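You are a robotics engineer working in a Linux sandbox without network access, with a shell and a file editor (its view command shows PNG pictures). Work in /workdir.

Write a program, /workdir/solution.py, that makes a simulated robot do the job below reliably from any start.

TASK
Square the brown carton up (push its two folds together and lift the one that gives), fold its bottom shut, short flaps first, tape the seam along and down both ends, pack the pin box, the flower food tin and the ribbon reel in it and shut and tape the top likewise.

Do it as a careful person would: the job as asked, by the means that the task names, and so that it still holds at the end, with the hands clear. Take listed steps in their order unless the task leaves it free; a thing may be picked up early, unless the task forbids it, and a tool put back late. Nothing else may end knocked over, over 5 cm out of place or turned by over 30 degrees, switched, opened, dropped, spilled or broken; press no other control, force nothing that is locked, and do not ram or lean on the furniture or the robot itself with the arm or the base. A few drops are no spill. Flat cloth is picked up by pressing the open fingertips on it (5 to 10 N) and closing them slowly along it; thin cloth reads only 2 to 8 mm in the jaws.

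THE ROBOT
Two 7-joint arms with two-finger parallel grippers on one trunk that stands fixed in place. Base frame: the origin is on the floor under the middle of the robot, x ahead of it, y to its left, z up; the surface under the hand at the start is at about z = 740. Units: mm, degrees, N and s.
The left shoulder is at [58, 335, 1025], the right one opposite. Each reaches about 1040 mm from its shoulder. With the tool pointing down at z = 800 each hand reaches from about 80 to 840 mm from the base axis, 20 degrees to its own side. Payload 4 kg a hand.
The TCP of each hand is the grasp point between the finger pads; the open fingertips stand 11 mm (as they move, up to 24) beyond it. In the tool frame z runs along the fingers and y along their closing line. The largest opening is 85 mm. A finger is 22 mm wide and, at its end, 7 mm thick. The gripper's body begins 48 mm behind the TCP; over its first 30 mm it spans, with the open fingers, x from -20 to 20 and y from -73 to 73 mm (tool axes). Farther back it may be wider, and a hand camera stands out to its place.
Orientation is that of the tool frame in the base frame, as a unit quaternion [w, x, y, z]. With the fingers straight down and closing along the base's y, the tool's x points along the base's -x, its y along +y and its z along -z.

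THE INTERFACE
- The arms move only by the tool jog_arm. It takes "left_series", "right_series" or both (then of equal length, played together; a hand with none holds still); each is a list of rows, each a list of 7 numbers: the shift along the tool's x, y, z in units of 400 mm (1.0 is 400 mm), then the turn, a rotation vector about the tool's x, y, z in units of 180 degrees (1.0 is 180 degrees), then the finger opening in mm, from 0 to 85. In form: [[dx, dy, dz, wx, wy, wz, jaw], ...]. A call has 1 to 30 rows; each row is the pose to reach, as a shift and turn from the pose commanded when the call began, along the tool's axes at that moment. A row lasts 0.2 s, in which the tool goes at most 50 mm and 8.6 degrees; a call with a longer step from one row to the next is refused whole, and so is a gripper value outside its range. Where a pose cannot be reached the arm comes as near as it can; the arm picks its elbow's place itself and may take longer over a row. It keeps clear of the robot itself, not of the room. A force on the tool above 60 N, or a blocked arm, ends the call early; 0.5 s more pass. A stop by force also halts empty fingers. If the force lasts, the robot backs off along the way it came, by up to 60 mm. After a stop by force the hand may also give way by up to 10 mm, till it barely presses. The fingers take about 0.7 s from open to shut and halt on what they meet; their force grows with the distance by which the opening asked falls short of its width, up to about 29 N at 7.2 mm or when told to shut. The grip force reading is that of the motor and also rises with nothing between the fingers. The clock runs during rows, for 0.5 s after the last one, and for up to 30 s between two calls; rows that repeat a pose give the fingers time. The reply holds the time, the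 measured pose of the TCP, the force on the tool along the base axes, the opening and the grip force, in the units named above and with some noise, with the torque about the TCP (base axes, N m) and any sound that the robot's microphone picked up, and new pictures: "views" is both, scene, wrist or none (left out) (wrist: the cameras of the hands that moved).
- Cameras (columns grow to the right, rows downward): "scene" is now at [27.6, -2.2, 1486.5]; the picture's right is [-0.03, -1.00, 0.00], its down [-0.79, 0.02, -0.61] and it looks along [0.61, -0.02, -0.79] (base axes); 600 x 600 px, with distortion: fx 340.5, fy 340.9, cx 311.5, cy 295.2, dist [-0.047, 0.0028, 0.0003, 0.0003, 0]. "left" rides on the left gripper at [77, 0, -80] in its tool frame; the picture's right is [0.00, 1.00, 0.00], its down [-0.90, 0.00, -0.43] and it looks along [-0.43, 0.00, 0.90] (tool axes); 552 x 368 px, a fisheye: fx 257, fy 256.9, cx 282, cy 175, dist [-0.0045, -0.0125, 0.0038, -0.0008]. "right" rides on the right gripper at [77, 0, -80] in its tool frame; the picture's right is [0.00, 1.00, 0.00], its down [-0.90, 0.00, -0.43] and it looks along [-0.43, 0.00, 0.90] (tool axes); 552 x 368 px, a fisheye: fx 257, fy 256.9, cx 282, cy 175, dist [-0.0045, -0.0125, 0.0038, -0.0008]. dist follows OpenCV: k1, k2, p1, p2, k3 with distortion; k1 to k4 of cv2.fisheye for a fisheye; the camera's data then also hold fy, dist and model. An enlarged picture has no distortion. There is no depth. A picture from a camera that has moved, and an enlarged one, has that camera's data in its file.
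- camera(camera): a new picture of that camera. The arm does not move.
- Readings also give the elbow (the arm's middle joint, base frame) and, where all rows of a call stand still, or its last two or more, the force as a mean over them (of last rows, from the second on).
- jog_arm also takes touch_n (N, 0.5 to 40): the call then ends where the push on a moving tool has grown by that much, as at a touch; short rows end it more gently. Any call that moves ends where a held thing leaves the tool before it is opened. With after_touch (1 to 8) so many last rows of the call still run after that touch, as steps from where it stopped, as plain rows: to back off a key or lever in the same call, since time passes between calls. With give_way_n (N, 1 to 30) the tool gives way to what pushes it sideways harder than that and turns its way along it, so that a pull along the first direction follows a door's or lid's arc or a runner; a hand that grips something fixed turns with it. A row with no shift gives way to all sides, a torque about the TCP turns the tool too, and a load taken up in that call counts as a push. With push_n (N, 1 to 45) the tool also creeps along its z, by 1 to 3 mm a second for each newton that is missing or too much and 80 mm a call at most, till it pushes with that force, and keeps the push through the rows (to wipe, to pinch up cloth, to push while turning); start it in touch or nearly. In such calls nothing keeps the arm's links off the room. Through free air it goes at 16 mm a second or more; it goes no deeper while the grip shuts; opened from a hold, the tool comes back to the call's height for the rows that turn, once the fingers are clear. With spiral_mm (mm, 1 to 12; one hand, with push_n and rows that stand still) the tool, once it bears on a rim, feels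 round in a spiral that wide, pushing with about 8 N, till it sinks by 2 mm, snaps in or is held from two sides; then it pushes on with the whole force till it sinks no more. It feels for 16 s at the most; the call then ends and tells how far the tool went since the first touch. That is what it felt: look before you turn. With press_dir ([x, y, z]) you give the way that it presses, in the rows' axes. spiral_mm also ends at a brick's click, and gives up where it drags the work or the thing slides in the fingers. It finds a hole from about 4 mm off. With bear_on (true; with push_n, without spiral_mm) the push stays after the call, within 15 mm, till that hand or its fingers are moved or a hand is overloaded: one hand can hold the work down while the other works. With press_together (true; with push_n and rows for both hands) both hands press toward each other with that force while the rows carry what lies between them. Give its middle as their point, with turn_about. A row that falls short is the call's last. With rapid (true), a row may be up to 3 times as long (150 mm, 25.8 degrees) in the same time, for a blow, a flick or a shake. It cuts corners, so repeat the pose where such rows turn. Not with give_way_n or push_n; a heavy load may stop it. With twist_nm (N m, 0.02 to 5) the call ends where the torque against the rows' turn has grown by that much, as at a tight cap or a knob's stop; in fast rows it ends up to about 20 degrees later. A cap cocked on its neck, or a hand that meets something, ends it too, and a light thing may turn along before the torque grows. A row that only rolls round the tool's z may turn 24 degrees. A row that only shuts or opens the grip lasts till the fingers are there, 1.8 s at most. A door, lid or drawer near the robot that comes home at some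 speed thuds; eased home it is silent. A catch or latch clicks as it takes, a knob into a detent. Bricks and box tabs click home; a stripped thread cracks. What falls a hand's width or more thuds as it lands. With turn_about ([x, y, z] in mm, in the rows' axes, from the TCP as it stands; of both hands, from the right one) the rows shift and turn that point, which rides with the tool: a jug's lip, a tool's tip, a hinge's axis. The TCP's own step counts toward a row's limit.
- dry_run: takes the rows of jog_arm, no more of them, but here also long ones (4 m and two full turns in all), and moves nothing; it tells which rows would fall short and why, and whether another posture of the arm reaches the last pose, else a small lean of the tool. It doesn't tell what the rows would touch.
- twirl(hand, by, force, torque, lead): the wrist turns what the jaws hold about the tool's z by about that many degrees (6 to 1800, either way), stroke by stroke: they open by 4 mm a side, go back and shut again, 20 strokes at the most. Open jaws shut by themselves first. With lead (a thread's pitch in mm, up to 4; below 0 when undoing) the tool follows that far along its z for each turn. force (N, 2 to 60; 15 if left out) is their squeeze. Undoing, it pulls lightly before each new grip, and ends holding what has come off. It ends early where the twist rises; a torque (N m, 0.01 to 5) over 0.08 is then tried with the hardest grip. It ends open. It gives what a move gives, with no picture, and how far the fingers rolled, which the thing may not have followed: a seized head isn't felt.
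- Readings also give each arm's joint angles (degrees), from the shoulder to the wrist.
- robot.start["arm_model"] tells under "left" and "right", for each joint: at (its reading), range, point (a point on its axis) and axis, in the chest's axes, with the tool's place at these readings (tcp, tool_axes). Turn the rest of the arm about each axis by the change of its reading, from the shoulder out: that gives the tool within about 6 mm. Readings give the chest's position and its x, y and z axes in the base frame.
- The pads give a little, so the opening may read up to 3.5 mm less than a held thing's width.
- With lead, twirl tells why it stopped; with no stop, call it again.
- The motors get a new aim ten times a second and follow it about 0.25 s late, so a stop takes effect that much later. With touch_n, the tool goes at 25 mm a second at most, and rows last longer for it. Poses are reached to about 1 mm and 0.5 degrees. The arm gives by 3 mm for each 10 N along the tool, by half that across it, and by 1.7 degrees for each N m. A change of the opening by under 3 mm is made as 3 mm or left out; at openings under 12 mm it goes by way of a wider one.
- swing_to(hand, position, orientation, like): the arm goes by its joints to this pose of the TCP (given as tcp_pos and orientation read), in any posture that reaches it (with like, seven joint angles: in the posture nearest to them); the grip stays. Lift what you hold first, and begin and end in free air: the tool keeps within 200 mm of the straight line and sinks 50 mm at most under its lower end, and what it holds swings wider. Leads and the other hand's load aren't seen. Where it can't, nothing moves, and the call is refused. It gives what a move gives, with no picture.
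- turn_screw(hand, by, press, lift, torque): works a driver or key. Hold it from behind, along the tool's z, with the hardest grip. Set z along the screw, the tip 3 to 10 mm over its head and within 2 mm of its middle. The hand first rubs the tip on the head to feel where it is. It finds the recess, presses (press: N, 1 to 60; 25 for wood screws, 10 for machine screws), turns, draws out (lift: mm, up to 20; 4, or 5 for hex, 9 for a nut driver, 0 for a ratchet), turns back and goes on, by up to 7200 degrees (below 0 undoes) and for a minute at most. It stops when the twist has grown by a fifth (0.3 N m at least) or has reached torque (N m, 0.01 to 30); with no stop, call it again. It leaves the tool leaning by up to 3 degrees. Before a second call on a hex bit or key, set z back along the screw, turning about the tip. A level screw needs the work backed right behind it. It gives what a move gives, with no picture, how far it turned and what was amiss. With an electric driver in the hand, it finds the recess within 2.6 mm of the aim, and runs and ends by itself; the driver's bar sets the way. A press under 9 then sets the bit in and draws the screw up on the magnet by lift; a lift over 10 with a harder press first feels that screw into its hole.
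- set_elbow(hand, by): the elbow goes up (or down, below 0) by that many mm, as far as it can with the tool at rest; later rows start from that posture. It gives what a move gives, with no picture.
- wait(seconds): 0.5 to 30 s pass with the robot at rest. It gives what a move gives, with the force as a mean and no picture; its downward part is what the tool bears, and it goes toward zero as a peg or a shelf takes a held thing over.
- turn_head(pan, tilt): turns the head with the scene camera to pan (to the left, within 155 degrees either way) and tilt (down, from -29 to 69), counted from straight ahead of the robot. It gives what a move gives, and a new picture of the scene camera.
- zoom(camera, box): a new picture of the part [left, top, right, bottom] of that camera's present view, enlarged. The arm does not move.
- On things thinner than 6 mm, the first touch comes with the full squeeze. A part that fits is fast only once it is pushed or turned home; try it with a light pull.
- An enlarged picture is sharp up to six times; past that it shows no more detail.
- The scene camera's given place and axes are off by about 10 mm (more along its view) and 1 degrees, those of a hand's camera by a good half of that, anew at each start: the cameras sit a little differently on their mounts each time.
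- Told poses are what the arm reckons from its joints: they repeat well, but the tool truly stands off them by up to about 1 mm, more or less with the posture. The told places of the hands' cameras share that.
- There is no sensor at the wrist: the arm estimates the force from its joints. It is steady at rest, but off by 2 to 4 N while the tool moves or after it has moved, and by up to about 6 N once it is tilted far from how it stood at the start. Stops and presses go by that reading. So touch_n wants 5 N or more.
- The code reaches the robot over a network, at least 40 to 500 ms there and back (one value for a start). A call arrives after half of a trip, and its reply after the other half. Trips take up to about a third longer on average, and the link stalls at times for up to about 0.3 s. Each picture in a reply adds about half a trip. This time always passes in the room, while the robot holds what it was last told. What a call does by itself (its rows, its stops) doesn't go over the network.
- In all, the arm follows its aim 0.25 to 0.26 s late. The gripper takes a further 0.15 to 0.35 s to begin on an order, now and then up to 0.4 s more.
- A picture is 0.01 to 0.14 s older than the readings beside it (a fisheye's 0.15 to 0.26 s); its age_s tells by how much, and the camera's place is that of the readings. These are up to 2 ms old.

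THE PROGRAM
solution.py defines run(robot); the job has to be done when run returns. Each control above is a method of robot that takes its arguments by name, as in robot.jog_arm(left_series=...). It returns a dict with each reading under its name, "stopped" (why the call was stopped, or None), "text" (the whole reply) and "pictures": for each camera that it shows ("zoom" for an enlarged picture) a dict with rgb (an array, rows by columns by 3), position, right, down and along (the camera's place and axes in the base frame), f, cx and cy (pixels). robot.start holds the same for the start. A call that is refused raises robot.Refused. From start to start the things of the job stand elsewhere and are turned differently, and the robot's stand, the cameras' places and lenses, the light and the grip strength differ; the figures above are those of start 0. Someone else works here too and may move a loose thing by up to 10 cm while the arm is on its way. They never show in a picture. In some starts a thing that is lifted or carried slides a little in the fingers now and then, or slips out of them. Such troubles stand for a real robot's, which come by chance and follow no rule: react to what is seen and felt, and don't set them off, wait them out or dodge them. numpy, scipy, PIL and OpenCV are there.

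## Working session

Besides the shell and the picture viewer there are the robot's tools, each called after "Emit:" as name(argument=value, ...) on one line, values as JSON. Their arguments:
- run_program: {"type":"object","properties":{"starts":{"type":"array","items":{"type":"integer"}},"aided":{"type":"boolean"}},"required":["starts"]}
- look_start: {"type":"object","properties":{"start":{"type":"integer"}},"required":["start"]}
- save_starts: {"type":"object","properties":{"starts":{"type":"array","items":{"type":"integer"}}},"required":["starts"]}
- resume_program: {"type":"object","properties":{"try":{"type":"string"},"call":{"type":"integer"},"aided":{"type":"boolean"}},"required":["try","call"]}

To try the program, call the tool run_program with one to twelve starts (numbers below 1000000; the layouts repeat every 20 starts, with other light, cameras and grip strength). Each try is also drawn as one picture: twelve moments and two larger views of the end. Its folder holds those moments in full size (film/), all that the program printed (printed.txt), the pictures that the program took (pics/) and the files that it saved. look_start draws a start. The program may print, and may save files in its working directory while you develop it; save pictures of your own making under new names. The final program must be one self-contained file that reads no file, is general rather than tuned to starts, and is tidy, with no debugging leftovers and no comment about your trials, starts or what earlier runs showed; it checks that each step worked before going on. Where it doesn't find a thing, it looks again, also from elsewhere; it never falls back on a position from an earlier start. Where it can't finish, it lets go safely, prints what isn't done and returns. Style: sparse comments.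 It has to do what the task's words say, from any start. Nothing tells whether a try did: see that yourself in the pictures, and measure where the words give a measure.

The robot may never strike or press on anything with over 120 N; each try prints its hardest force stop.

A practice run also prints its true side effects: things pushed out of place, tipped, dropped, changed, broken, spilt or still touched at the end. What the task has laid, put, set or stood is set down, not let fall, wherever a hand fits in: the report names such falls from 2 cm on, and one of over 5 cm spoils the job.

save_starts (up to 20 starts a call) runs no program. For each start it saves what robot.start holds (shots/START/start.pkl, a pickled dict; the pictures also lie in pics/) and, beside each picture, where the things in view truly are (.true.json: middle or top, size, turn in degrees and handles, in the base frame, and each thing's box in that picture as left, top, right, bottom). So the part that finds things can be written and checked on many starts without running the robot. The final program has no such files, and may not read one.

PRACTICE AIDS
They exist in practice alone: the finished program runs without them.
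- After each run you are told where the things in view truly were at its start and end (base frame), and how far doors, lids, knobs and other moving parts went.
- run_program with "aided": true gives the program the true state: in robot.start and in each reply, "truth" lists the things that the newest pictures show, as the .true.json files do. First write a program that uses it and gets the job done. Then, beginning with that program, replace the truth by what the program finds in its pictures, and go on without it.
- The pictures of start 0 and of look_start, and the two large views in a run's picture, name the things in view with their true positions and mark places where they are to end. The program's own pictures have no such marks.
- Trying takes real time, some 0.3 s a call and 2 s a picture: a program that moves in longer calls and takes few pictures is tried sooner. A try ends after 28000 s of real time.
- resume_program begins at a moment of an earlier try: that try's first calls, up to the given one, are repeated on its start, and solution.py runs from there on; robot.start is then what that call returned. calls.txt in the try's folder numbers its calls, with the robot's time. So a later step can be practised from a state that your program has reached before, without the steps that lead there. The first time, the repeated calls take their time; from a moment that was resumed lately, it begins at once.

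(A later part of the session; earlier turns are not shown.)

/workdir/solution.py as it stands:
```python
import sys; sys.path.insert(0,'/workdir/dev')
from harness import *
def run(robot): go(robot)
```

Emit:
run_program(starts=[0,16,13], aided=true)

```text
start 0: the program ran to its end; ended at 381 s after 166 calls; force stops 0; side effects: none; picture: runs/041_start0/film.png
truly, at the start (base frame, mm): brown carton middle [439.0, -25.0, 742.0], turned -52.0 degrees; pin box middle [419.0, 228.0, 754.0], turned 4.0 degrees; brown carton inside top [404.0, -52.0, 813.0], turned -52.0 degrees; flower food tin middle [679.0, 79.0, 760.0], turned 15.0 degrees; ribbon reel middle [563.0, 179.0, 755.0], turned -91.0 degrees; brown carton back wall middle [525.0, -135.0, 751.0], turned to 178.0 degrees (shut 90.0, open 0.0); brown carton back bottom flap middle [457.0, -188.0, 751.0], turned to 0.0 degrees (shut 90.0, open 0.0); brown carton back top flap middle [593.0, -81.0, 751.0], turned to 0.0 degrees (shut 90.0, open 0.0); brown carton front bottom flap middle [371.0, -78.0, 742.0], turned to 0.0 degrees (shut 90.0, open 0.0); brown carton left bottom flap middle [355.0, -52.0, 748.0], turned to 0.0 degrees (shut 90.0, open 0.0); brown carton left wall middle [420.0, -1.0, 748.0], turned to 2.0 degrees (shut 90.0, open 0.0); brown carton left top flap middle [485.0, 50.0, 748.0], turned to 0.0 degrees (shut 90.0, open 0.0); red tape gun middle [548.0, -420.0, 769.0], turned 3.0 degrees; brown carton front top flap middle [507.0, 29.0, 742.0], turned to 0.0 degrees (shut 90.0, open 0.0); carton leaflet middle [883.0, -95.0, 873.0], turned -89.0 degrees
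truly, at the end (base frame, mm): brown carton middle [528.0, -206.0, 861.0], turned 9.0 degrees; pin box middle [419.0, 228.0, 754.0], turned 4.0 degrees; brown carton inside top [517.0, -135.0, 906.0], turned 9.0 degrees; flower food tin middle [679.0, 79.0, 760.0], turned 15.0 degrees; ribbon reel middle [563.0, 179.0, 755.0], turned -91.0 degrees; brown carton back wall middle [509.0, -64.0, 861.0], turned to 91.2 degrees (shut 90.0, open 0.0); red tape gun middle [549.0, -419.0, 769.0], turned 3.0 degrees; brown carton back bottom flap middle [515.0, -99.0, 912.0], turned to 90.3 degrees (shut 90.0, open 0.0); brown carton front bottom flap middle [523.0, -171.0, 912.0], turned to 90.2 degrees (shut 90.0, open 0.0); brown carton left bottom flap middle [453.0, -145.0, 908.0], turned to 90.0 degrees (shut 90.0, open 0.0); brown carton right bottom flap middle [584.0, -124.0, 908.0], turned to 90.0 degrees (shut 90.0, open 0.0); brown carton back top flap middle [509.0, -64.0, 775.0], turned to 0.1 degrees (shut 90.0, open 0.0); brown carton front top flap middle [528.0, -206.0, 775.0], turned to 0.9 degrees (shut 90.0, open 0.0); brown carton left wall middle [418.0, -150.0, 861.0], turned to 88.8 degrees (shut 90.0, open 0.0); brown carton right wall middle [619.0, -120.0, 861.0], turned to 88.8 degrees (shut 90.0, open 0.0); brown carton left top flap middle [418.0, -150.0, 779.0], turned to 0.3 degrees (shut 90.0, open 0.0)
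truly, parts that move: brown carton back wall turns from 90 (shut) to 0 (open) degrees: 178 at the start, 45 to 178 on the way, 91.2 at the end; brown carton back bottom flap turns from 90 (shut) to 0 (open) degrees: 0 at the start, 0 to 90.3 on the way, 90.3 at the end; brown carton back top flap turns from 90 (shut) to 0 (open) degrees: 0 at the start, -0.6 to 0.7 on the way, 0.1 at the end; brown carton front bottom flap turns from 90 (shut) to 0 (open) degrees: 0 at the start, 0 to 90.3 on the way, 90.2 at the end; brown carton left bottom flap turns from 90 (shut) to 0 (open) degrees: 0 at the start, 0 to 161.7 on the way, 90 at the end; brown carton left wall turns from 90 (shut) to 0 (open) degrees: 2 at the start, 2 to 135 on the way, 88.8 at the end; brown carton left top flap turns from 90 (shut) to 0 (open) degrees: 0 at the start, 0 to 0.4 on the way, 0.3 at the end; brown carton front top flap turns from 90 (shut) to 0 (open) degrees: 0 at the start, 0 to 1.8 on the way, 0.9 at the end
/0/0/0 
  [173] z18 1.13 carton [ 509.1 -133.1  861.5] yaw -88.7 skew 88 ERR [-0.7  1.2  0.5] [ 0.  -0.   0.8] true skew 89 folds 0/0/0/0 ?/0/0/0 
== 4 fold the short bottom flaps  t=173.3 real=324
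  [181] z19 1.11 carton [ 509.4 -133.4  861.5] yaw -88.7 skew 88 ERR [-0.3  0.8  0.5] [ 0.  -0.   0.8] true skew 89 folds 0/0/0/0 ?/0/0/0 
  [194] z20 1.19 carton [ 510.8 -133.5  861.5] yaw -89.1 skew 88 ERR [0.1 0.8 0.5] [ 0.  -0.   0.3] true skew 89 folds 0/82/0/86 0/0/?/0 
   folds [84, 81]
  [194] z20 1.19 carton [ 510.4 -133.5  861.5] yaw -89.0 skew 88 ERR [-0.4  0.8  0.5] [ 0.  -0.   0.4] true skew 89 folds 0/82/0/86 0/0/?/0 
== 5 fold the long bottom flaps  t=194.2 real=364
  [200] z21 1.07 carton [ 510.  -133.1  861.5] yaw -89.0 skew 88 ERR [-0.8  1.1  0.5] [ 0.  -0.   0.4] true skew 89 folds 0/82/0/86 0/0/0/0 
  [214] z22 1.18 carton [ 512.4 -135.6  861.5] yaw 9.6 skew 88 ERR [ 1.5 -0.3  0.5] [ 0.   0.  -0.1] true skew 87 folds 0/82/0/86 0/?/0/0 
  [222] z23 1.19 carton [ 512.4 -135.6  861.5] yaw 9.6 skew 88 ERR [ 1.5 -0.3  0.5] [ 0.   0.  -0.1] true skew 87 folds 0/82/0/86 0/?/0/0 
  [234] z24 1.26 carton [ 511.8 -136.1  861.5] yaw 7.4 skew 88 ERR [ 0.2 -0.3  0.5] [ 0.   0.  -0.1] true skew 88 folds 45/87/45/87 0/?/0/0 
   folds [45, 48]
  [234] z24 1.28 carton [ 511.5 -135.8  861.5] yaw 7.4 skew 88 ERR [-0.1  0.   0.5] [ 0.   0.  -0.1] true skew 88 folds 45/87/45/87 0/?/0/0 
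== 6 tape the bottom  t=234.4 real=437
  [242] z25 1.09 tape gun [ 548.6 -420.2  769. ] yaw 3.0 ERR [ 0.6 -0.2  0. ] -0.0 
  [263] z26 0.93 carton [ 511.5 -135.7  861.5] yaw 7.7 skew 88 ERR [-0.2  0.2  0.5] [0.  0.  0.2] true skew 88 folds 45/87/45/87 ?/0/0/0 
  [266] z27 0.89 gun in hand [ 43.  -17.  -10.4] -14.5599847978102 true [ 42.2 -17.3 -10.5] tau -14.9
  [378] z28 1.14 carton [ 516.8 -134.8  861.5] yaw 8.7 skew 88 ERR [-0.4  0.3  0.5] [0.  0.  0.1] true skew 88 folds 90/90/90/90 0/?/0/0 
   tape (-95, 0) [array([  9.,  -5., -27.], dtype=float32), array([  8.,  -3., -22.], dtype=float32)]
   tape (-30, 0) [array([13.,  8.,  7.], dtype=float32), array([14., 12., 13.], dtype=float32)]
   tape (35, 0) [array([14., 15., 20.], dtype=float32), array([21., 24., 29.], dtype=float32)]
   tape (103.5, -26) [array([-1., -3., -4.], dtype=float32), array([1., 1., 1.], dtype=float32)]
   folds [93, 90]
  [378] z28 1.25 carton [ 516.8 -135.   861.5] yaw 8.8 skew 88 ERR [-0.4  0.1  0.5] [0.  0.  0.2] true skew 88 folds 90/90/90/90 0/?/0/0 
FAILED the tape does not cover the seam
tape:1352

start 16: the program ran to its end; ended at 42 s after 24 calls; force stops 0; side effects: none; picture: runs/041_start16/film.png
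truly, at the start (base frame, mm): brown carton middle [511.0, -84.0, 742.0], turned -83.0 degrees; pin box middle [443.0, 114.0, 754.0], turned -156.0 degrees; brown carton inside top [467.0, -89.0, 813.0], turned -83.0 degrees; flower food tin middle [543.0, 85.0, 760.0], turned -176.0 degrees; ribbon reel middle [601.0, 239.0, 755.0], turned -6.0 degrees; brown carton back wall middle [528.0, -223.0, 751.0], turned to 178.0 degrees (shut 90.0, open 0.0); brown carton back bottom flap middle [442.0, -233.0, 751.0], turned to 0.0 degrees (shut 90.0, open 0.0); brown carton back top flap middle [614.0, -212.0, 751.0], turned to 0.0 degrees (shut 90.0, open 0.0); red tape gun middle [515.0, -395.0, 769.0], turned 16.0 degrees; brown carton front bottom flap middle [426.0, -94.0, 742.0], turned to 0.0 degrees (shut 90.0, open 0.0); brown carton left wall middle [508.0, -54.0, 748.0], turned to 2.0 degrees (shut 90.0, open 0.0); brown carton left bottom flap middle [426.0, -64.0, 748.0], turned to 0.0 degrees (shut 90.0, open 0.0); brown carton front top flap middle [597.0, -73.0, 742.0], turned to 0.0 degrees (shut 90.0, open 0.0); brown carton left top flap middle [589.0, -44.0, 748.0], turned to 0.0 degrees (shut 90.0, open 0.0); carton leaflet middle [780.0, -33.0, 873.0], turned -92.0 degrees
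truly, at the end (base frame, mm): brown carton middle [511.0, -84.0, 742.0], turned -83.0 degrees; pin box middle [443.0, 114.0, 754.0], turned -156.0 degrees; brown carton inside top [467.0, -89.0, 813.0], turned -83.0 degrees; flower food tin middle [528.0, 221.0, 760.0], turned -179.0 degrees; ribbon reel middle [601.0, 239.0, 755.0], turned -6.0 degrees; brown carton left wall middle [508.0, -54.0, 748.0], turned to 2.0 degrees (shut 90.0, open 0.0); brown carton left top flap middle [589.0, -44.0, 748.0], turned to 0.0 degrees (shut 90.0, open 0.0); brown carton left bottom flap middle [426.0, -64.0, 748.0], turned to 0.0 degrees (shut 90.0, open 0.0); red tape gun middle [515.0, -395.0, 769.0], turned 16.0 degrees; brown carton front top flap middle [597.0, -73.0, 742.0], turned to 0.0 degrees (shut 90.0, open 0.0); brown carton front bottom flap middle [426.0, -94.0, 742.0], turned to 0.0 degrees (shut 90.0, open 0.0); orange napkin middle [424.0, -663.0, 760.0], its own corners [[451.0, -688.0, 745.0], [498.0, -729.0, 751.0], [360.0, -686.0, 753.0], [357.0, -595.0, 744.0]], 16% lying open; square dish middle [432.0, -660.0, 755.0], turned -90.0 degrees; brown carton right bottom flap middle [450.0, -262.0, 744.0], turned to -0.0 degrees (shut 90.0, open 0.0); carton leaflet middle [780.0, -33.0, 873.0], turned -92.0 degrees; brown carton back bottom flap middle [442.0, -233.0, 751.0], turned to 0.0 degrees (shut 90.0, open 0.0)
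truly, parts that move: brown carton back wall turns from 90 (shut) to 0 (open) degrees: 178 at the start, 178 to 178 on the way, 178 at the end; brown carton back bottom flap turns from 90 (shut) to 0 (open) degrees: 0 at the start, 0 to 0 on the way, 0 at the end; brown carton back top flap turns from 90 (shut) to 0 (open) degrees: 0 at the start, 0 to 0 on the way, 0 at the end; brown carton front bottom flap turns from 90 (shut) to 0 (open) degrees: 0 at the start, 0 to 0 on the way, 0 at the end; brown carton left wall turns from 90 (shut) to 0 (open) degrees: 2 at the start, 2 to 2 on the way, 2 at the end; brown carton left bottom flap turns from 90 (shut) to 0 (open) degrees: 0 at the start, 0 to 0 on the way, 0 at the end; brown carton front top flap turns from 90 (shut) to 0 (open) degrees: 0 at the start, 0 to 0 on the way, 0 at the end; brown carton left top flap turns from 90 (shut) to 0 (open) degrees: 0 at the start, 0 to 0 on the way, 0 at the end
== 0 calibrate the camera  t=1.3 real=0
  mount [ 8.4 -1.7 14.6 -0.4 -0.6 -0.6]
== 1 find the things  t=9.5 real=19
  [17] z05 1.47 carton [511.5 -83.4 813.5] yaw -83.1 skew 2 ERR [ 0.5  0.6 -0.2] [ 0.  0. -0.] folds ?/?/0/? ?/?/0/? 
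  [17] z06 1.38 tape gun [ 514.2 -394.9  769. ] yaw 16.1 ERR [-0.8  0.1  0. ] 0.1 
  [17] z07 1.73 pin box [443.2 113.5 754. ] yaw 23.6 ERR [ 0.2 -0.5  0. ] -0.4 
  [17] z08 1.66 ribbon reel [601.9 239.9 755. ] yaw 0.0 ERR [0.9 0.9 0. ] 0.0 
  [17] z09 1.67 flower food tin [543.1  85.2 760. ] yaw 0.0 ERR [0.1 0.2 0. ] 0.0 
  edge 311 leaflet [688.8 -28.8 872. ] white [142.7 140.1 139.3]
== 2 square the carton up  t=16.9 real=60
  [17] z10 1.67 flower food tin [543.1  85.2 760. ] yaw 0.0 ERR [0.1 0.2 0. ] 0.0 
  [32] z11 1.66 flower food tin [543.1  85.2 760. ] yaw 0.0 ERR [0.1 0.2 0. ] 0.0 
FAILED it slipped out of the fingers
square:992 > arrange:849 > set_aside:866 > set_down:1182 > fly:597 > move:578 > play:552

start 13: the program ran to its end; ended at 44 s after 21 calls; force stops 0; side effects: none; picture: runs/041_start13/film.png
truly, at the start (base frame, mm): brown carton middle [467.0, -98.0, 742.0], turned 6.0 degrees; pin box middle [368.0, 156.0, 754.0], turned -93.0 degrees; brown carton inside top [472.0, -142.0, 813.0], turned 6.0 degrees; flower food tin middle [541.0, 117.0, 760.0], turned 106.0 degrees; ribbon reel middle [456.0, 149.0, 755.0], turned -159.0 degrees; brown carton back top flap middle [597.0, 4.0, 751.0], turned to 0.0 degrees (shut 90.0, open 0.0); brown carton left bottom flap middle [446.0, -183.0, 748.0], turned to 0.0 degrees (shut 90.0, open 0.0); brown carton left wall middle [437.0, -101.0, 748.0], turned to 2.0 degrees (shut 90.0, open 0.0); brown carton front top flap middle [458.0, -12.0, 742.0], turned to 0.0 degrees (shut 90.0, open 0.0); brown carton front bottom flap middle [477.0, -183.0, 742.0], turned to 0.0 degrees (shut 90.0, open 0.0); brown carton left top flap middle [428.0, -19.0, 748.0], turned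 to 0.0 degrees (shut 90.0, open 0.0); brown carton back bottom flap middle [616.0, -168.0, 751.0], turned to 0.0 degrees (shut 90.0, open 0.0); brown carton back wall middle [606.0, -82.0, 751.0], turned to 178.0 degrees (shut 90.0, open 0.0); red tape gun middle [536.0, -392.0, 769.0], turned -5.0 degrees; carton leaflet middle [811.0, -71.0, 873.0], turned -83.0 degrees
truly, at the end (base frame, mm): brown carton middle [467.0, -98.0, 742.0], turned 6.0 degrees; pin box middle [368.0, 156.0, 754.0], turned -93.0 degrees; brown carton inside top [472.0, -142.0, 813.0], turned 6.0 degrees; flower food tin middle [638.0, 118.0, 760.0], turned 105.0 degrees; ribbon reel middle [456.0, 149.0, 755.0], turned -159.0 degrees; brown carton back top flap middle [597.0, 4.0, 751.0], turned to 0.0 degrees (shut 90.0, open 0.0); brown carton front top flap middle [458.0, -12.0, 742.0], turned to 0.0 degrees (shut 90.0, open 0.0); brown carton left top flap middle [428.0, -19.0, 748.0], turned to 0.0 degrees (shut 90.0, open 0.0); brown carton back wall middle [606.0, -82.0, 751.0], turned to 178.0 degrees (shut 90.0, open 0.0); brown carton left wall middle [437.0, -101.0, 748.0], turned to 2.0 degrees (shut 90.0, open 0.0); brown carton back bottom flap middle [616.0, -168.0, 751.0], turned to 0.0 degrees (shut 90.0, open 0.0); brown carton front bottom flap middle [477.0, -183.0, 742.0], turned to 0.0 degrees (shut 90.0, open 0.0); brown carton left bottom flap middle [446.0, -183.0, 748.0], turned to 0.0 degrees (shut 90.0, open 0.0); red tape gun middle [536.0, -392.0, 769.0], turned -5.0 degrees; carton leaflet middle [811.0, -71.0, 873.0], turned -83.0 degrees; orange napkin middle [424.0, -663.0, 760.0], its own corners [[451.0, -688.0, 745.0], [498.0, -729.0, 751.0],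 [360.0, -686.0, 753.0], [357.0, -595.0, 744.0]], 16% lying open
truly, parts that move: brown carton back top flap turns from 90 (shut) to 0 (open) degrees: 0 at the start, 0 to 0 on the way, 0 at the end; brown carton left bottom flap turns from 90 (shut) to 0 (open) degrees: 0 at the start, 0 to 0 on the way, 0 at the end; brown carton left wall turns from 90 (shut) to 0 (open) degrees: 2 at the start, 2 to 2 on the way, 2 at the end; brown carton front top flap turns from 90 (shut) to 0 (open) degrees: 0 at the start, 0 to 0 on the way, 0 at the end; brown carton front bottom flap turns from 90 (shut) to 0 (open) degrees: 0 at the start, 0 to 0 on the way, 0 at the end; brown carton left top flap turns from 90 (shut) to 0 (open) degrees: 0 at the start, 0 to 0 on the way, 0 at the end; brown carton back bottom flap turns from 90 (shut) to 0 (open) degrees: 0 at the start, 0 to 0 on the way, 0 at the end; brown carton back wall turns from 90 (shut) to 0 (open) degrees: 178 at the start, 178 to 178 on the way, 178 at the end
== 0 calibrate the camera  t=1.3 real=0
  mount [ 1.4  0.8 20.2  0.5  0.7  0.6]
== 1 find the things  t=10.3 real=20
  [18] z05 1.46 carton [467.3 -97.5 813.5] yaw 6.2 skew 2 folds 0/?/?/0 ?/?/?/? 
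  [18] z06 1.21 tape gun [ 536.7 -392.1  769. ] yaw -4.5 ERR [ 0.7 -0.1  0. ] 0.5 
  [18] z07 1.73 pin box [367.8 156.4 754. ] yaw 86.6 ERR [-0.2  0.4  0. ] -0.4 
  [18] z08 1.82 ribbon reel [456.  148.6 755. ] yaw 0.0 ERR [-0.  -0.4  0. ] 0.0 
  [18] z09 1.71 flower food tin [540.8 117.2 760. ] yaw 0.0 ERR [-0.2  0.2  0. ] 0.0 
  edge 311 leaflet [720.6 -81.1 872. ] white [129.9 126.8 124.9]
== 2 square the carton up  t=18.2 real=64
  [18] z10 1.71 flower food tin [540.8 117.2 760. ] yaw 0.0 ERR [-0.2  0.2  0. ] 0.0 
  [35] z11 1.70 flower food tin [540.5 117.2 760. ] yaw 0.0 ERR [-0.5  0.2  0. ] 0.0 
FAILED the flower food tin is not in the fingers
square:992 > arrange:849 > set_aside:862 > pick:1371
```

```bash
cd /workdir/runs; tail -n 8 041_start16/moves.txt | cut -c1-500; echo; tail -n 7 041_start13/moves.txt | cut -c1-500; echo; grep -n "lay_tape\|tape_far\|tape_near" 041_start0/moves.txt | cut -c1-330; ls 041_start0 | head -100 | tr '\n' ' '
```

```text
[16.9] park:730>fly:597 | l20 [430 340 1061] F[1.2 -0.1 -1.3] M[-21 21 -9] w58.4 q[-26 10 -29 94 5 77 -4] | r20 [430 -461 1060] F[0.3 1.9 -1.1] M[-34 11 22] w58.4 q[-39 13 -25 90 6 78 13]
[31.6] approach:825>fly:597 | l8 [542 84 867] F[-0.7 0.2 -2.1] M[-7 10 -1] w74.3 q[23 39 -17 88 28 52 -83]
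[33.5] pick:1366>fly:597 | l2 [541 85 823] F[0.4 1.6 -1.5] M[-24 28 1] w74.3 q[24 43 -15 91 30 46 -85]
[36.3] set_aside:862>pick:1367 | l11 [541 84 767] F[-0.7 -0.6 -0.7] M[10 5 9] w74.3 q[26 48 -12 93 32 39 -89]
[38.2] pick:1370>grip:603 | l1 [542 84 768] F[-0.2 -0.8 -1.7] M[16 4 -1] w50.4 q[26 48 -12 93 32 39 -88]
[39.4] set_aside:862>pick:1373 | l3 [542 84 798] F[-0.6 0.7 -3.7] M[-28 -2 -9] w50.4 q[24 45 -14 92 32 43 -88]
[40.5] arrange:849>set_aside:865 | l2 [542 84 858] F[-0.3 0.6 -3.1] M[-14 13 -17] w50.4 q[23 40 -17 89 28 51 -83]
[42.1] set_down:1182>fly:597 | l4 [494 225 839] F[2.1 -0.6 -2.1] M[16 34 -3] w32.3 q[8 31 -16 112 32 35 -77] !! stopped in row 4 (left hand): the held thing left the tool; the commanded pose is now the measured one

[7.9] calibrate:741>fly:597 | l8 [580 40 879] F[1.5 -0.1 3.4] M[64 25 -44] w58.4 q[-38 97 -74 89 -11 36 156] | r8 [580 -260 879] F[-3.5 -3. 1.1] M[20 3 -34] w58.4 q[-58 83 -63 90 -14 50 158]
[10.3] calibrate:741>fly:597 | l7 [400 40 880] F[0.1 1.1 4.1] M[81 18 -16] w58.4 q[-50 102 -70 124 -9 11 152] | r7 [400 -260 880] F[-2.8 -0.8 -0.1] M[33 -6 -26] w58.4 q[-77 77 -61 121 -11 38 154]
[18.2] park:730>fly:597 | l20 [430 340 1061] F[0.5 -1.9 0.6] M[26 8 -3] w58.4 q[-25 11 -29 94 5 77 -4] | r20 [430 -460 1060] F[-0.8 -0.5 2.1] M[51 -17 0] w58.0 q[-40 14 -26 90 6 78 13]
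[35.1] approach:825>fly:597 | l7 [539 118 868] F[1.9 -1. 1.5] M[3 5 -18] w74.4 q[12 36 -23 97 28 42 -50]
[37.5] pick:1366>fly:597 | l2 [539 118 823] F[0.6 -0.4 1.2] M[10 -8 -11] w74.4 q[14 39 -19 100 31 36 -53]
[41.2] set_aside:862>pick:1367 | l11 [539 117 768] F[1.3 0.9 2.2] M[-5 15 -24] w74.4 q[18 45 -14 102 34 28 -57]
[43.1] pick:1370>grip:603 | l1 [539 117 768] F[1.4 1. 2.1] M[-5 16 -22] w0.0 q[18 45 -14 102 34 28 -57]

95:[268.2] lay_tape:1287>run_roller:1237 | r8 [698 -111 1038] F[-1.9 -0.7 -5.2] M[-5 30 -32] w22.1 q[-14 78 -23 45 -76 99 -67]
97:[274.0] lay_tape:1289>hold_lid:1245 | l5 [481 -140 991] F[-1.6 -0.2 0.6] M[20 -9 12] w55.9 q[30 60 -80 56 75 99 89] | (r F[-0.2 -0.2 -6.7])
98:[277.0] lay_tape:1289>hold_lid:1246 | l12 [482 -140 934] F[-1. -0.8 12.9] M[14 -21 4] w58.0 q[28 64 -79 63 77 94 84] | (r F[-0.2 -0.2 -6.8])
99:[278.4] tape_far_end:1256>run_roller:1237 | (l F[-1.1 -0.8 12.8]) | r4 [686 -112 1038] F[0.9 -0.5 -7.9] M[39 34 2] w22.1 q[-14 76 -21 50 -77 99 -64]
100:[280.4] tape_far_end:1259>run_roller:1237 | (l F[-1.4 -0.7 12.9]) | r7 [671 -116 1039] F[4.7 0. -5.6] M[30 -34 -16] w22.1 q[-16 74 -21 55 -76 99 -59]
101:[281.5] tape_far_end:1259>run_roller:1237 | (l F[-1.4 -0.6 12.9]) | r3 [667 -116 1040] F[4.7 0.5 -5.7] M[34 -63 -19] w22.3 q[-16 74 -21 56 -76 99 -58]
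102:[282.7] tape_far_end:1259>run_roller:1237 | (l F[-1.7 -0.6 13. ]) | r3 [666 -116 1040] F[4.8 -0.1 -5.6] M[15 -62 -21] w22.3 q[-16 74 -21 56 -76 99 -58]
103:[283.9] tape_far_end:1259>run_roller:1237 | (l F[-1.8 -0.6 12.9]) | r3 [665 -116 1040] F[4.8 0.2 -5.5] M[20 -57 -32] w22.8 q[-16 73 -21 57 -76 99 -58]
104:[285.0] tape_far_end:1259>run_roller:1237 | (l F[-1.8 -0.6 13. ]) | r3 [662 -116 1039] F[3. 2.1 -6.3] M[42 -55 -38] w22.8 q[-16 73 -21 58 -76 99 -57]
105:[288.8] tape_far_end:1265>run_roller:1237 | (l F[-3.1 -0.6 13.3]) | r16 [650 -118 1085] F[4.3 -1.6 -5.7] M[8 -65 -41] w23.2 q[-17 68 -22 61 -76 99 -57] !! heard: rip, rip
106:[294.4] lay_tape:1293>run_roller:1237 | (l F[-2.6 -0.8 13.1]) | r25 [590 -125 1114] F[-0.4 -1.4 1.3] M[2 23 -44] w22.1 q[-20 62 -24 72 -72 100 -38] !! heard: rip
107:[295.9] lay_tape:1295>run_roller:1237 | (l F[-2.7 -0.8 13.1]) | r5 [572 -127 1112] F[0.1 -1.5 1.5] M[37 12 -27] w22.1 q[-22 60 -25 75 -71 100 -33]
108:[297.7] lay_tape:1295>run_roller:1237 | (l F[-2.7 -0.9 13.1]) | r6 [551 -130 1111] F[2.8 -0.4 2.5] M[22 -14 11] w22.1 q[-23 59 -25 79 -70 101 -28] !! heard: rip
109:[299.5] lay_tape:1295>run_roller:1237 | (l F[-2.6 -0.9 13.1]) | r6 [531 -133 1111] F[2.5 0.2 2.8] M[32 -3 8] w22.1 q[-24 57 -25 84 -69 100 -25] !! heard: rip
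110:[301.1] lay_tape:1298>leave_lid:1250 | l10 [481 -127 972] F[-1.6 0.4 0.4] M[6 -12 -1] w55.9 q[27 61 -81 61 75 97 87] !! stopped in row 3 (left hand): the held thing left the tool; the commanded pose is now the measured one
111:[303.4] lay_tape:1298>leave_lid:1250 | l9 [481 50 996] F[-0.2 0.1 0.7] M[5 11 -7] w55.9 q[-2 54 -92 89 69 93 85]
112:[306.2] lay_tape:1295>run_roller:1237 | r11 [482 -140 1108] F[0.1 -0.4 1. ] M[21 -1 -24] w22.1 q[-27 54 -25 94 -67 100 -15] !! heard: rip
113:[309.2] lay_tape:1295>run_roller:1237 | r12 [426 -147 1101] F[1.7 -2.6 4.2] M[-9 -35 -21] w22.1 q[-30 51 -26 104 -63 99 -3] !! heard: rip, rip
114:[312.3] lay_tape:1295>run_roller:1237 | r13 [367 -156 1090] F[-0.4 -1.9 2.2] M[9 -33 -39] w22.1 q[-34 49 -26 113 -57 96 12] !! heard: rip, rip
115:[315.3] lay_tape:1295>run_roller:1237 | r12 [313 -164 1075] F[0.5 -1.2 1.4] M[19 -28 -10] w22.1 q[-38 48 -27 121 -52 93 25] !! heard: rip, rip
118:[325.4] lay_tape:1299>hold_lid:1245 | l5 [539 -124 992] F[1.1 0.6 0.9] M[-2 19 10] w55.9 q[15 45 -44 66 16 58 -147]
119:[328.4] lay_tape:1299>hold_lid:1246 | l12 [540 -125 936] F[1.3 0.7 14. ] M[22 17 6] w57.1 q[14 48 -43 72 18 49 -148]
120:[334.9] lay_tape:1302>run_roller:1237 | (l F[1.2 0.4 13.8]) | r30 [248 -172 1023] F[0.1 -2.3 -2.9] M[-9 21 10] w22.1 q[-44 53 -27 129 -42 82 50]
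121:[338.5] lay_tape:1302>run_roller:1237 | (l F[1.3 0.2 13.8]) | r15 [231 -174 992] F[-2.4 -2.3 0.9] M[-25 -2 -23] w22.1 q[-45 56 -28 130 -38 76 61]
122:[340.5] tape_near_end:1277>run_roller:1237 | (l F[2.6 0.4 12.5]) | r7 [228 -173 979] F[-9.3 -2.7 7.4] M[-36 -75 -10] w22.8 q[-45 59 -28 130 -38 75 64]
123:[341.7] tape_near_end:1277>run_roller:1237 | (l F[3.2 0.8 12.6]) | r3 [231 -173 979] F[-11.2 -2.9 6.2] M[-17 -74 -19] w23.2 q[-45 59 -28 130 -38 75 63]
124:[343.8] tape_near_end:1277>run_roller:1237 | (l F[6.3 1.6 11.7]) | r8 [230 -173 957] F[-15.4 -3.5 4.9] M[36 -100 -56] w25.6 q[-44 62 -26 129 -36 72 66]
125:[346.0] tape_near_end:1277>run_roller:1237 | (l F[4.7 1.6 12.7]) | r8 [234 -174 931] F[-1.6 -0.2 -4.3] M[-20 46 -27] w22.1 q[-43 67 -24 127 -36 71 65] !! heard: rip
126:[351.2] lay_tape:1307>run_roller:1237 | (l F[4.6 1.7 12.7]) | r23 [218 -176 1098] F[-0.1 -2.7 -6.4] M[9 56 -30] w22.1 q[-46 41 -24 136 -45 93 36]
127:[353.8] lay_tape:1309>run_roller:1237 | (l F[4.6 1.5 12.6]) | r10 [222 -176 1188] F[0. -2. -7.3] M[23 43 -31] w22.1 q[-48 24 -26 132 -52 110 19] !! heard: snap
128:[354.8] lay_tape:1310>leave_lid:1250 | l10 [539 -117 972] F[0.3 -1.4 0.9] M[39 21 13] w55.9 q[14 46 -43 69 16 55 -146] | (r F[-0.1 -2. -7.4]) !! stopped in row 3 (left hand): the held thing left the tool; the commanded pose is now the measured one
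129:[357.2] lay_tape:1310>leave_lid:1250 | l9 [540 67 997] F[-1.9 -0.6 0.4] M[15 -5 25] w55.9 q[-14 37 -52 85 10 56 -130] | (r F[0. -1.8 -7.7])
calls.txt film film.png moves.txt pics printed.txt solution.py step_00_1.2.pkl step_01_9.3.pkl step_02_16.2.pkl step_03_149.4.pkl step_04_173.3.pkl step_05_194.2.pkl step_06_234.4.pkl v05_carton.jpg v06_tape_gun.jpg v07_pin_box.jpg v08_ribbon_reel.jpg v09_flower_food_tin.jpg v10_carton.jpg v12_carton.jpg v13_carton.jpg v14_carton.jpg v15_carton.jpg v16_carton.jpg v17_carton.jpg v18_carton.jpg v19_carton.jpg v20_carton.jpg v21_carton.jpg v22_carton.jpg v23_carton.jpg v24_carton.jpg v25_tape_gun.jpg v26_carton.jpg v27_held.jpg v28_carton.jpg z01.pkl z02.pkl z03.pkl z04.pkl z05.pkl z06.pkl z07.pkl z08.pkl z09.pkl z10.pkl z11.pkl z12.pkl z13.pkl z14.pkl z15.pkl z16.pkl z17.pkl z18.pkl z19.pkl z20.pkl z21.pkl z22.pkl z23.pkl z24.pkl z25.pkl z26.pkl z27.pkl z28.pkl 
```

View /workdir/runs/041_start13/film.png

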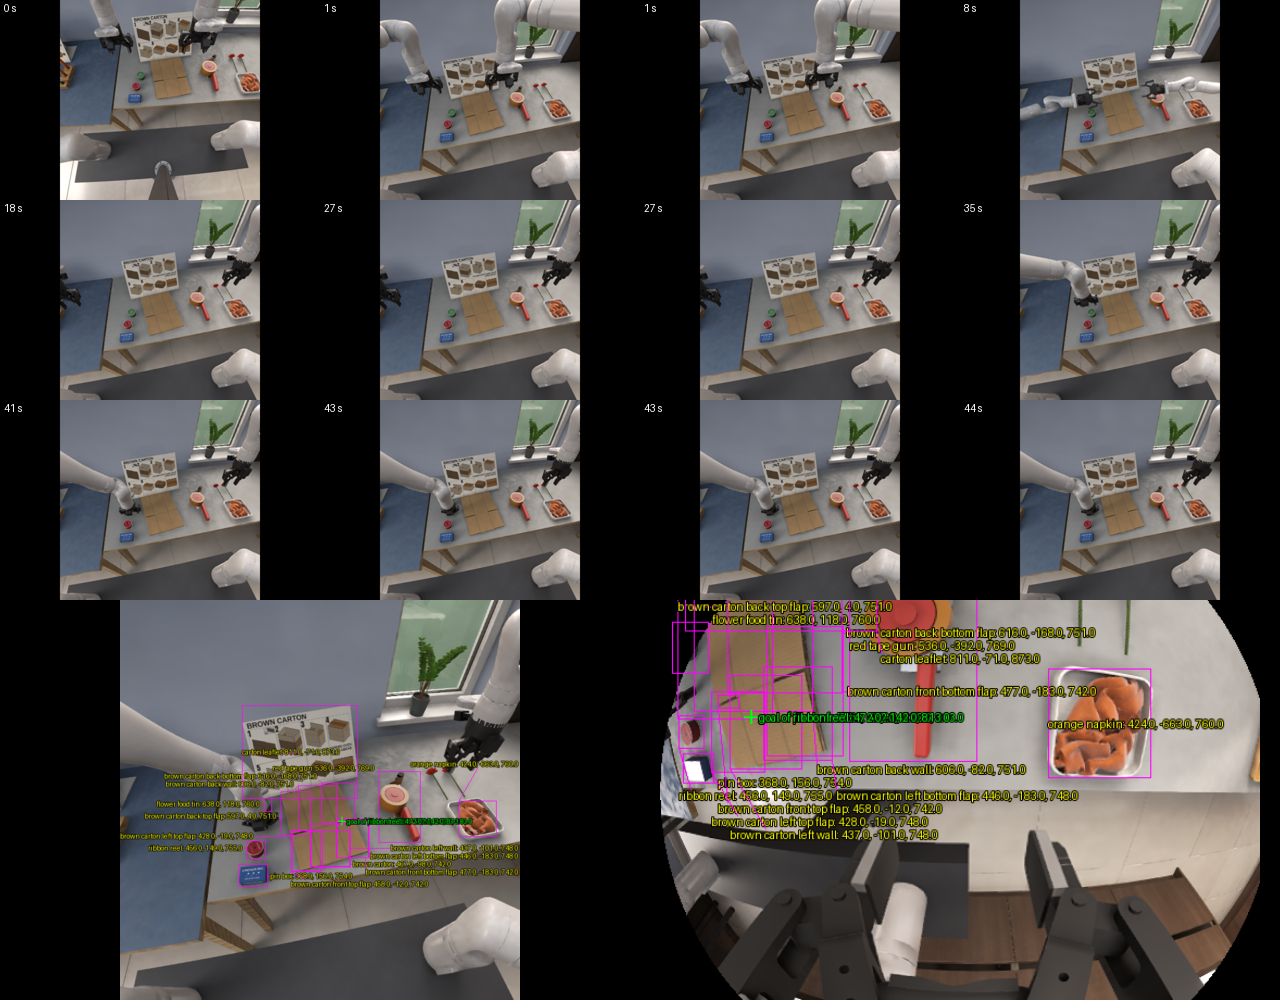

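```bash
cd /workdir/dev; cat vis.py | head -60; cat mont.py; ls ../runs/041_start0/pics | tail -5; ls ../runs/041_start0/film
```

```text
import sys,json,pickle,glob,time; sys.path.insert(0,'/workdir/dev')
from prog import *
import prog
np.set_printoptions(precision=1, suppress=True, linewidth=200)
def load(path):
    c=json.load(open(path[:-4]+'.json')); c['rgb']=cv2.imread(path)[:,:,::-1].copy(); return c
def q2m(q): return Rotation.from_quat(np.roll(q,-1)).as_matrix()
COL={PLAIN:(255,255,0),CARD:(0,255,0),TAPE:(0,255,255),RED:(255,0,255),BLUE:(0,128,255),GREEN:(0,0,255),DARK:(0,255,0),WHITE:(0,0,255)}
def draw(shot,pic,items,scale=1,im=None):
    if im is None: im=cv2.resize(shot['rgb'][:,:,::-1],None,fx=scale,fy=scale,interpolation=cv2.INTER_CUBIC)
    for model,place in items:
        pts,ac,a,b=visible_edges(model,(pic.eye-place.p)@place.R,4)
        uv=(pic.project(pts@place.R.T+place.p)+.5)*scale-.5
        for p,x,y in zip(uv,a,b):
            if abs(p).max()<5000: cv2.circle(im,(int(round(p[0])),int(round(p[1]))),0 if scale<1.5 else 1,COL[max(x,y) if x!=y else PLAIN],-1)
    return im
def zl(run,n):
    d=pickle.load(open(glob.glob('/workdir/runs/%03d_*/z%02d.pkl'%(run,n))[0],'rb')); d['shot']['rgb']=cv2.imdecode(d['shot']['rgb'],1); return d
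def st(run,i=None):
    fs=sorted(glob.glob('/workdir/runs/%03d_*/step_*.pkl'%run)); 
    if i is not None: fs=[f for f in fs if int(f.split('_')[-2])==i]
    return pickle.load(open(fs[-1],'rb'))
import sys,cv2,numpy as np
def mont(files,cols,w,out='/workdir/m.png',label=True):
    ims=[]
    for f in files:
        im=cv2.imread(f) if isinstance(f,str) else f
        im=cv2.resize(im,(w,int(im.shape[0]*w/im.shape[1])),interpolation=cv2.INTER_AREA if im.shape[1]>w else cv2.INTER_CUBIC)
        if label and isinstance(f,str): cv2.putText(im,f.split('/')[-1][:-4],(3,13),0,.45,(0,255,255),1)
        ims.append(im)
    rows=[]
    for i in range(0,len(ims),cols):
        r=ims[i:i+cols]; H=max(x.shape[0] for x in r)
        r=[np.pad(x,((0,H-x.shape[0]),(0,0),(0,0))) for x in r]; r+=[np.zeros_like(r[0])]*(cols-len(r))
        rows.append(np.hstack(r))
    cv2.imwrite(out,np.vstack(rows))
if __name__=='__main__': mont(sys.argv[3:],int(sys.argv[1]),int(sys.argv[2]))
152_zoom.png
201_zoom.json
201_zoom.png
202_scene.json
202_scene.png
00_0s.png
01_24s.png
02_43s.png
03_68s.png
04_86s.png
05_116s.png
06_140s.png
07_180s.png
08_220s.png
09_277s.png
10_335s.png
11_381s.png
```

```bash
cd /workdir/dev; python3 - <<'EOF'
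import cv2
a=cv2.imread('../runs/041_start0/pics/201_zoom.png'); print(a.shape)
h=a.shape[0]
cv2.imwrite('../m.png',cv2.resize(a[h//5:4*h//5,h//5:4*h//5],(900,900),interpolation=cv2.INTER_CUBIC))
EOF
```

```text
(600, 600, 3)
```

View /workdir/m.png

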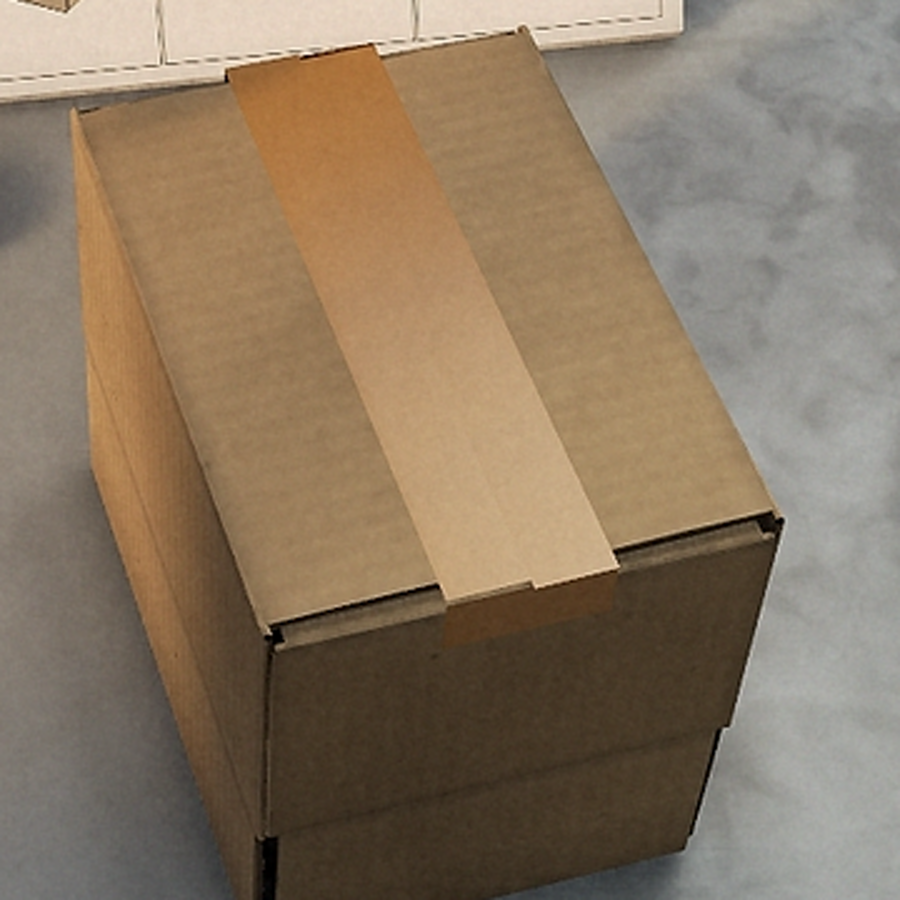

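```bash
cd /workdir/runs; ls | tr '\n' ' '; echo; cat 040*/solution.py; cat 040*/printed.txt | cut -c1-220; cat ../dev/fitgun.py | head -40
```

```text
002_start0 003_start0 004_start0 005_start0 006_start2 007_start2 008_start2 009_start2 010_start2 011_start2 012_start2 013_start2 014_start2 015_start2 016_start2 017_start2 018_start2 019_start2 020_start2 021_start2 022_start2 023_start2 024_start2 025_start2 026_start2 027_start2 028_start2 029_start2 030_start2 031_start2 032_start2 033_start2 034_start2 035_start0 036_start0 037_start0 037_start13 038_start0 038_start13 038_start16 038_start3 039_start0 039_start16 040_start0 041_start0 041_start13 041_start16 
import sys; sys.path.insert(0,'/workdir/dev')
from harness import *
def run(robot):
    job,px=mid(robot,'039_start0',6); a=job.arms; a.aim['right']=a.aim['right']._replace(jaw=0)
    job.gun_in_hand=Place(vec(43,-17,-10.4),rot(Y,14.2)@np.diag([1.,-1,-1])); free=vec(-.3,-2,-4.9)
    def go(*p):
        job.run_roller(*p); tape_state(job,px,free,str(p[-1]))
    tape_state(job,px,free); true_gun(job,px)
    for p in ((98,8,-48),(104,8,-50),(108,6,-54),(111,3,-60),(112.5,-2,-68),(112.5,-8,-75),(110,-8,-75),(110,-16,-75),(107.5,-16,-75),(107.5,-24,-75)): go(p)
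    true_gun(job,px)
    for p in ((109,-24,-82),(109,-34,-82),(109,-34,-90),(109,-44,-90),(109,-60,-90)): go(p)
    true_gun(job,px)
    for p in ((130,-60,-70),(160,-10,-58),(175,40,-50),(183,120,-45)): go(p)
    a.shift({'right':Z*60-Y*170}); job.eyes.look(job.on_lid(60,0),150)
 roller s87.8 w2.0 z10.2 pitch -46.7 | F s-1.3 w0.6 z2.2 M[ 33.  20. -14.] L[-1.3  2.  12.6] []
   z01 true gun [ 42.5 -17.5  -9.7] tau -14.8 carton [ 511.3 -136.1  861. ]
(98, 8, -48) roller s98.6 w-2.3 z9.4 pitch -48.3 | F s-0.4 w-0.3 z6.8 M[ 23. -31. -19.] L[-1.1  1.8 12.7] []
(104, 8, -50) roller s107.5 w-1.4 z3.9 pitch -48.7 | F s-0.3 w-2.6 z1.8 M[-25.  70.  -6.] L[-1.1  1.9 12.7] []
(108, 6, -54) roller s109.0 w-0.8 z5.4 pitch -53.6 | F s-1.1 w-1.5 z-0.9 M[20. 45. -1.] L[-1.2  1.9 12.8] []
(111, 3, -60) roller s112.6 w-1.2 z1.5 pitch -59.3 | F s0.4 w-0.2 z-0.4 M[ -4.  66. -29.] L[-1.1  2.  12.7] []
(112.5, -2, -68) roller s114.2 w-1.1 z-2.8 pitch -67.5 | F s-0.9 w-0.2 z-2.5 M[ 33.  70. -11.] L[-1.1  1.9 12.8] []
(112.5, -8, -75) roller s114.6 w-1.0 z-9.0 pitch -74.4 | F s1.1 w-0.1 z0.5 M[ -8.  39. -43.] L[-1.   1.9 12.8] []
(110, -8, -75) roller s113.1 w-1.0 z-9.7 pitch -74.1 | F s3.9 w-0.5 z-1.3 M[ 12.  76. -49.] L[-0.9  1.8 12.6] []
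(110, -16, -75) roller s112.7 w-1.6 z-18.5 pitch -74.1 | F s2.3 w1.7 z0.0 M[  2.  57. -41.] L[-1.   1.8 12.7] []
(107.5, -16, -75) roller s111.4 w-2.1 z-18.7 pitch -73.9 | F s4.6 w2.1 z-1.1 M[  4.  89. -44.] L[-0.2  1.9 12.9] ['rip']
(107.5, -24, -75) roller s110.9 w-1.8 z-26.3 pitch -74.0 | F s3.6 w2.1 z0.9 M[-23.  78. -38.] L[ 0.2  1.7 12.9] ['rip']
   z02 true gun [ 41.9 -16.3 -10.9] tau -16.0 carton [ 512.6 -137.2  861. ]
(109, -24, -82) roller s111.3 w-0.8 z-26.3 pitch -81.2 | F s0.1 w-0.3 z0.0 M[ -4.  59. -21.] L[-0.1  1.8 12.9] []
(109, -34, -82) roller s111.5 w-0.5 z-36.3 pitch -81.2 | F s0.2 w0.5 z-0.5 M[ 11.  36. -23.] L[-0.2  1.8 12.8] []
(109, -34, -90) roller s111.2 w-1.0 z-36.2 pitch -89.3 | F s1.0 w0.6 z1.2 M[-17.  42. -17.] L[-0.1  1.8 13. ] []
(109, -44, -90) roller s111.4 w-1.2 z-46.0 pitch -89.3 | F s0.6 w-0.5 z-0.1 M[  2.  46. -22.] L[-0.2  1.8 12.9] []
(109, -60, -90) roller s111.6 w-1.1 z-61.9 pitch -89.3 | F s-0.0 w-0.2 z1.6 M[-20.  43. -29.] L[-0.1  1.8 12.9] []
   z03 true gun [ 42.  -17.4 -10.9] tau -15.7 carton [ 512.6 -137.2  861. ]
(130, -60, -70) roller s131.9 w-2.3 z-60.7 pitch -69.7 | F s-1.4 w-0.8 z-2.5 M[26. 68. -6.] L[-0.1  1.8 13.1] []
(160, -10, -58) roller s161.2 w-1.2 z-9.9 pitch -57.7 | F s0.9 w0.6 z-1.7 M[  7.  71. -58.] L[ 0.   1.9 13. ] []
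(175, 40, -50) roller s176.2 w-0.4 z38.9 pitch -49.4 | F s1.5 w-1.1 z-1.9 M[ 12.  56. -48.] L[-0.2  2.2 13.2] ['snap']
(183, 120, -45) roller s184.0 w0.0 z119.7 pitch -44.4 | F s0.1 w1.7 z-1.6 M[  7.  66. -38.] L[-0.1  2.1 13. ] []
from vis import *
from scipy.optimize import minimize
def get(run,n,name):
    d=pickle.load(open('/workdir/runs/%s/z%02d.pkl'%(run,n),'rb')); d['shot']['rgb']=cv2.imdecode(d['shot']['rgb'],1)
    s=pickle.load(open(sorted(glob.glob('/workdir/runs/%s/step_02*'%run))[0],'rb'))
    t=d['truth'][name]
    return d['shot'],Picture(d['shot'],s['eyes']['white'],s['eyes']['mount']),Place(vec(*t['centre']),rot(Z,t['yaw'])),t
def sc(pic,m,pl,b=1.0):
    pts,match=pic.agreement(m,pl,b); return match(pts[None])[0]
def coord(f,x,steps):
    x=np.array(x,float); best=f(x)
    for s in steps:
        imp=True
        while imp:
            imp=False
            for i in range(len(x)):
                for k in (s,-s):
                    y=x.copy(); y[i]+=k; v=f(y)
                    if v>best+1e-4: best,x,imp=v,y,True
    return x,best
G=[get(r,6,'red tape gun') for r in ('037_start0','037_start13')]
for g in G: print(g[3])
def handle(p):
    x0,x1,y0,y1,z0,z1=p; c=2.5
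    o=[(y0+c,z0),(y1-c,z0),(y1,z0+c),(y1,z1-c),(y1-c,z1),(y0+c,z1),(y0,z1-c),(y0,z0+c)]
    return [Prism(RED,o,x0,x1,axes=np.c_[Y,Z,X])]
def roll(p): return [Prism(TAPE,circle(p[2],p[0],p[1]),p[3],p[4]),Prism(RED,circle(p[5],p[0],p[1]),p[3],p[4]+.5)]
def roller(p): return [Prism(PLAIN,circle(p[2],p[0],p[1]),-25,p[3])]
r,b=coord(lambda p:sum(sc(g[1],roll(p),g[2],1.5) for g in G),[37,7.5,55,-24,24,37],[1,.5]); print('roll',r,b)
h,b=coord(lambda p:sum(sc(g[1],handle(p),g[2],1.5) for g in G),[-150,-30,-28,-6,-14,16],[2,1,.5]); print('handle',h,b)
q,b=coord(lambda p:sum(sc(g[1],roller(p),g[2],1.) for g in G),[143,-50.5,12,25],[1,.5]); print('roller',q,b)
ims=[]
for g in G:
    im=draw(g[0],g[1],[(roll(r)+handle(h)+roller(q),g[2])],2); ims.append(im[300:1350,350:1150])
    print(im.shape)
cv2.imwrite('/workdir/m.png',np.hstack(ims))
T=[get(r,9,'flower food tin') for r in ('037_start0','037_start13')]
def tin(p): return [Prism(GREEN,circle(p[0]),-20,p[1]),Prism(PLAIN,circle(p[3]),p[1],19.5),Prism(GREEN,circle(p[2]),19,20)]
t,b=coord(lambda p:sum(sc(g[1],tin(p),g[2],1.) for g in T),[25.5,10,24,26],[1,.5]); print('tin',t,b)
for g in T: print(g[1].fit(tin(t),g[2],10,0).p-g[2].p)
```

```bash
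cd /workdir/runs; grep -n "" 041_start0/calls.txt | sed -n '1,3p;140,160p' | cut -c1-160; cat 041_start16/calls.txt | tail -4 | cut -c1-200
```

```text
1:1 1.2 s turn_head
2:2 4.8 s jog_arm
3:3 4.9 s zoom
140:140 306.2 s jog_arm
141:141 309.2 s jog_arm
142:142 312.3 s jog_arm
143:143 315.3 s jog_arm
144:144 321.9 s jog_arm
145:145 323.7 s jog_arm
146:146 325.4 s jog_arm
147:147 328.4 s jog_arm
148:148 334.9 s jog_arm
149:149 338.5 s jog_arm
150:150 340.5 s jog_arm
151:151 341.7 s jog_arm
152:152 343.8 s jog_arm
153:153 346.0 s jog_arm
154:154 351.2 s jog_arm
155:155 353.8 s jog_arm
156:156 354.8 s jog_arm
157:157 357.2 s jog_arm
158:158 359.5 s jog_arm
159:159 363.6 s jog_arm
160:160 365.6 s jog_arm
21 39.4 s jog_arm
22 40.5 s jog_arm
23 42.1 s jog_arm
24 42.2 s camera
```

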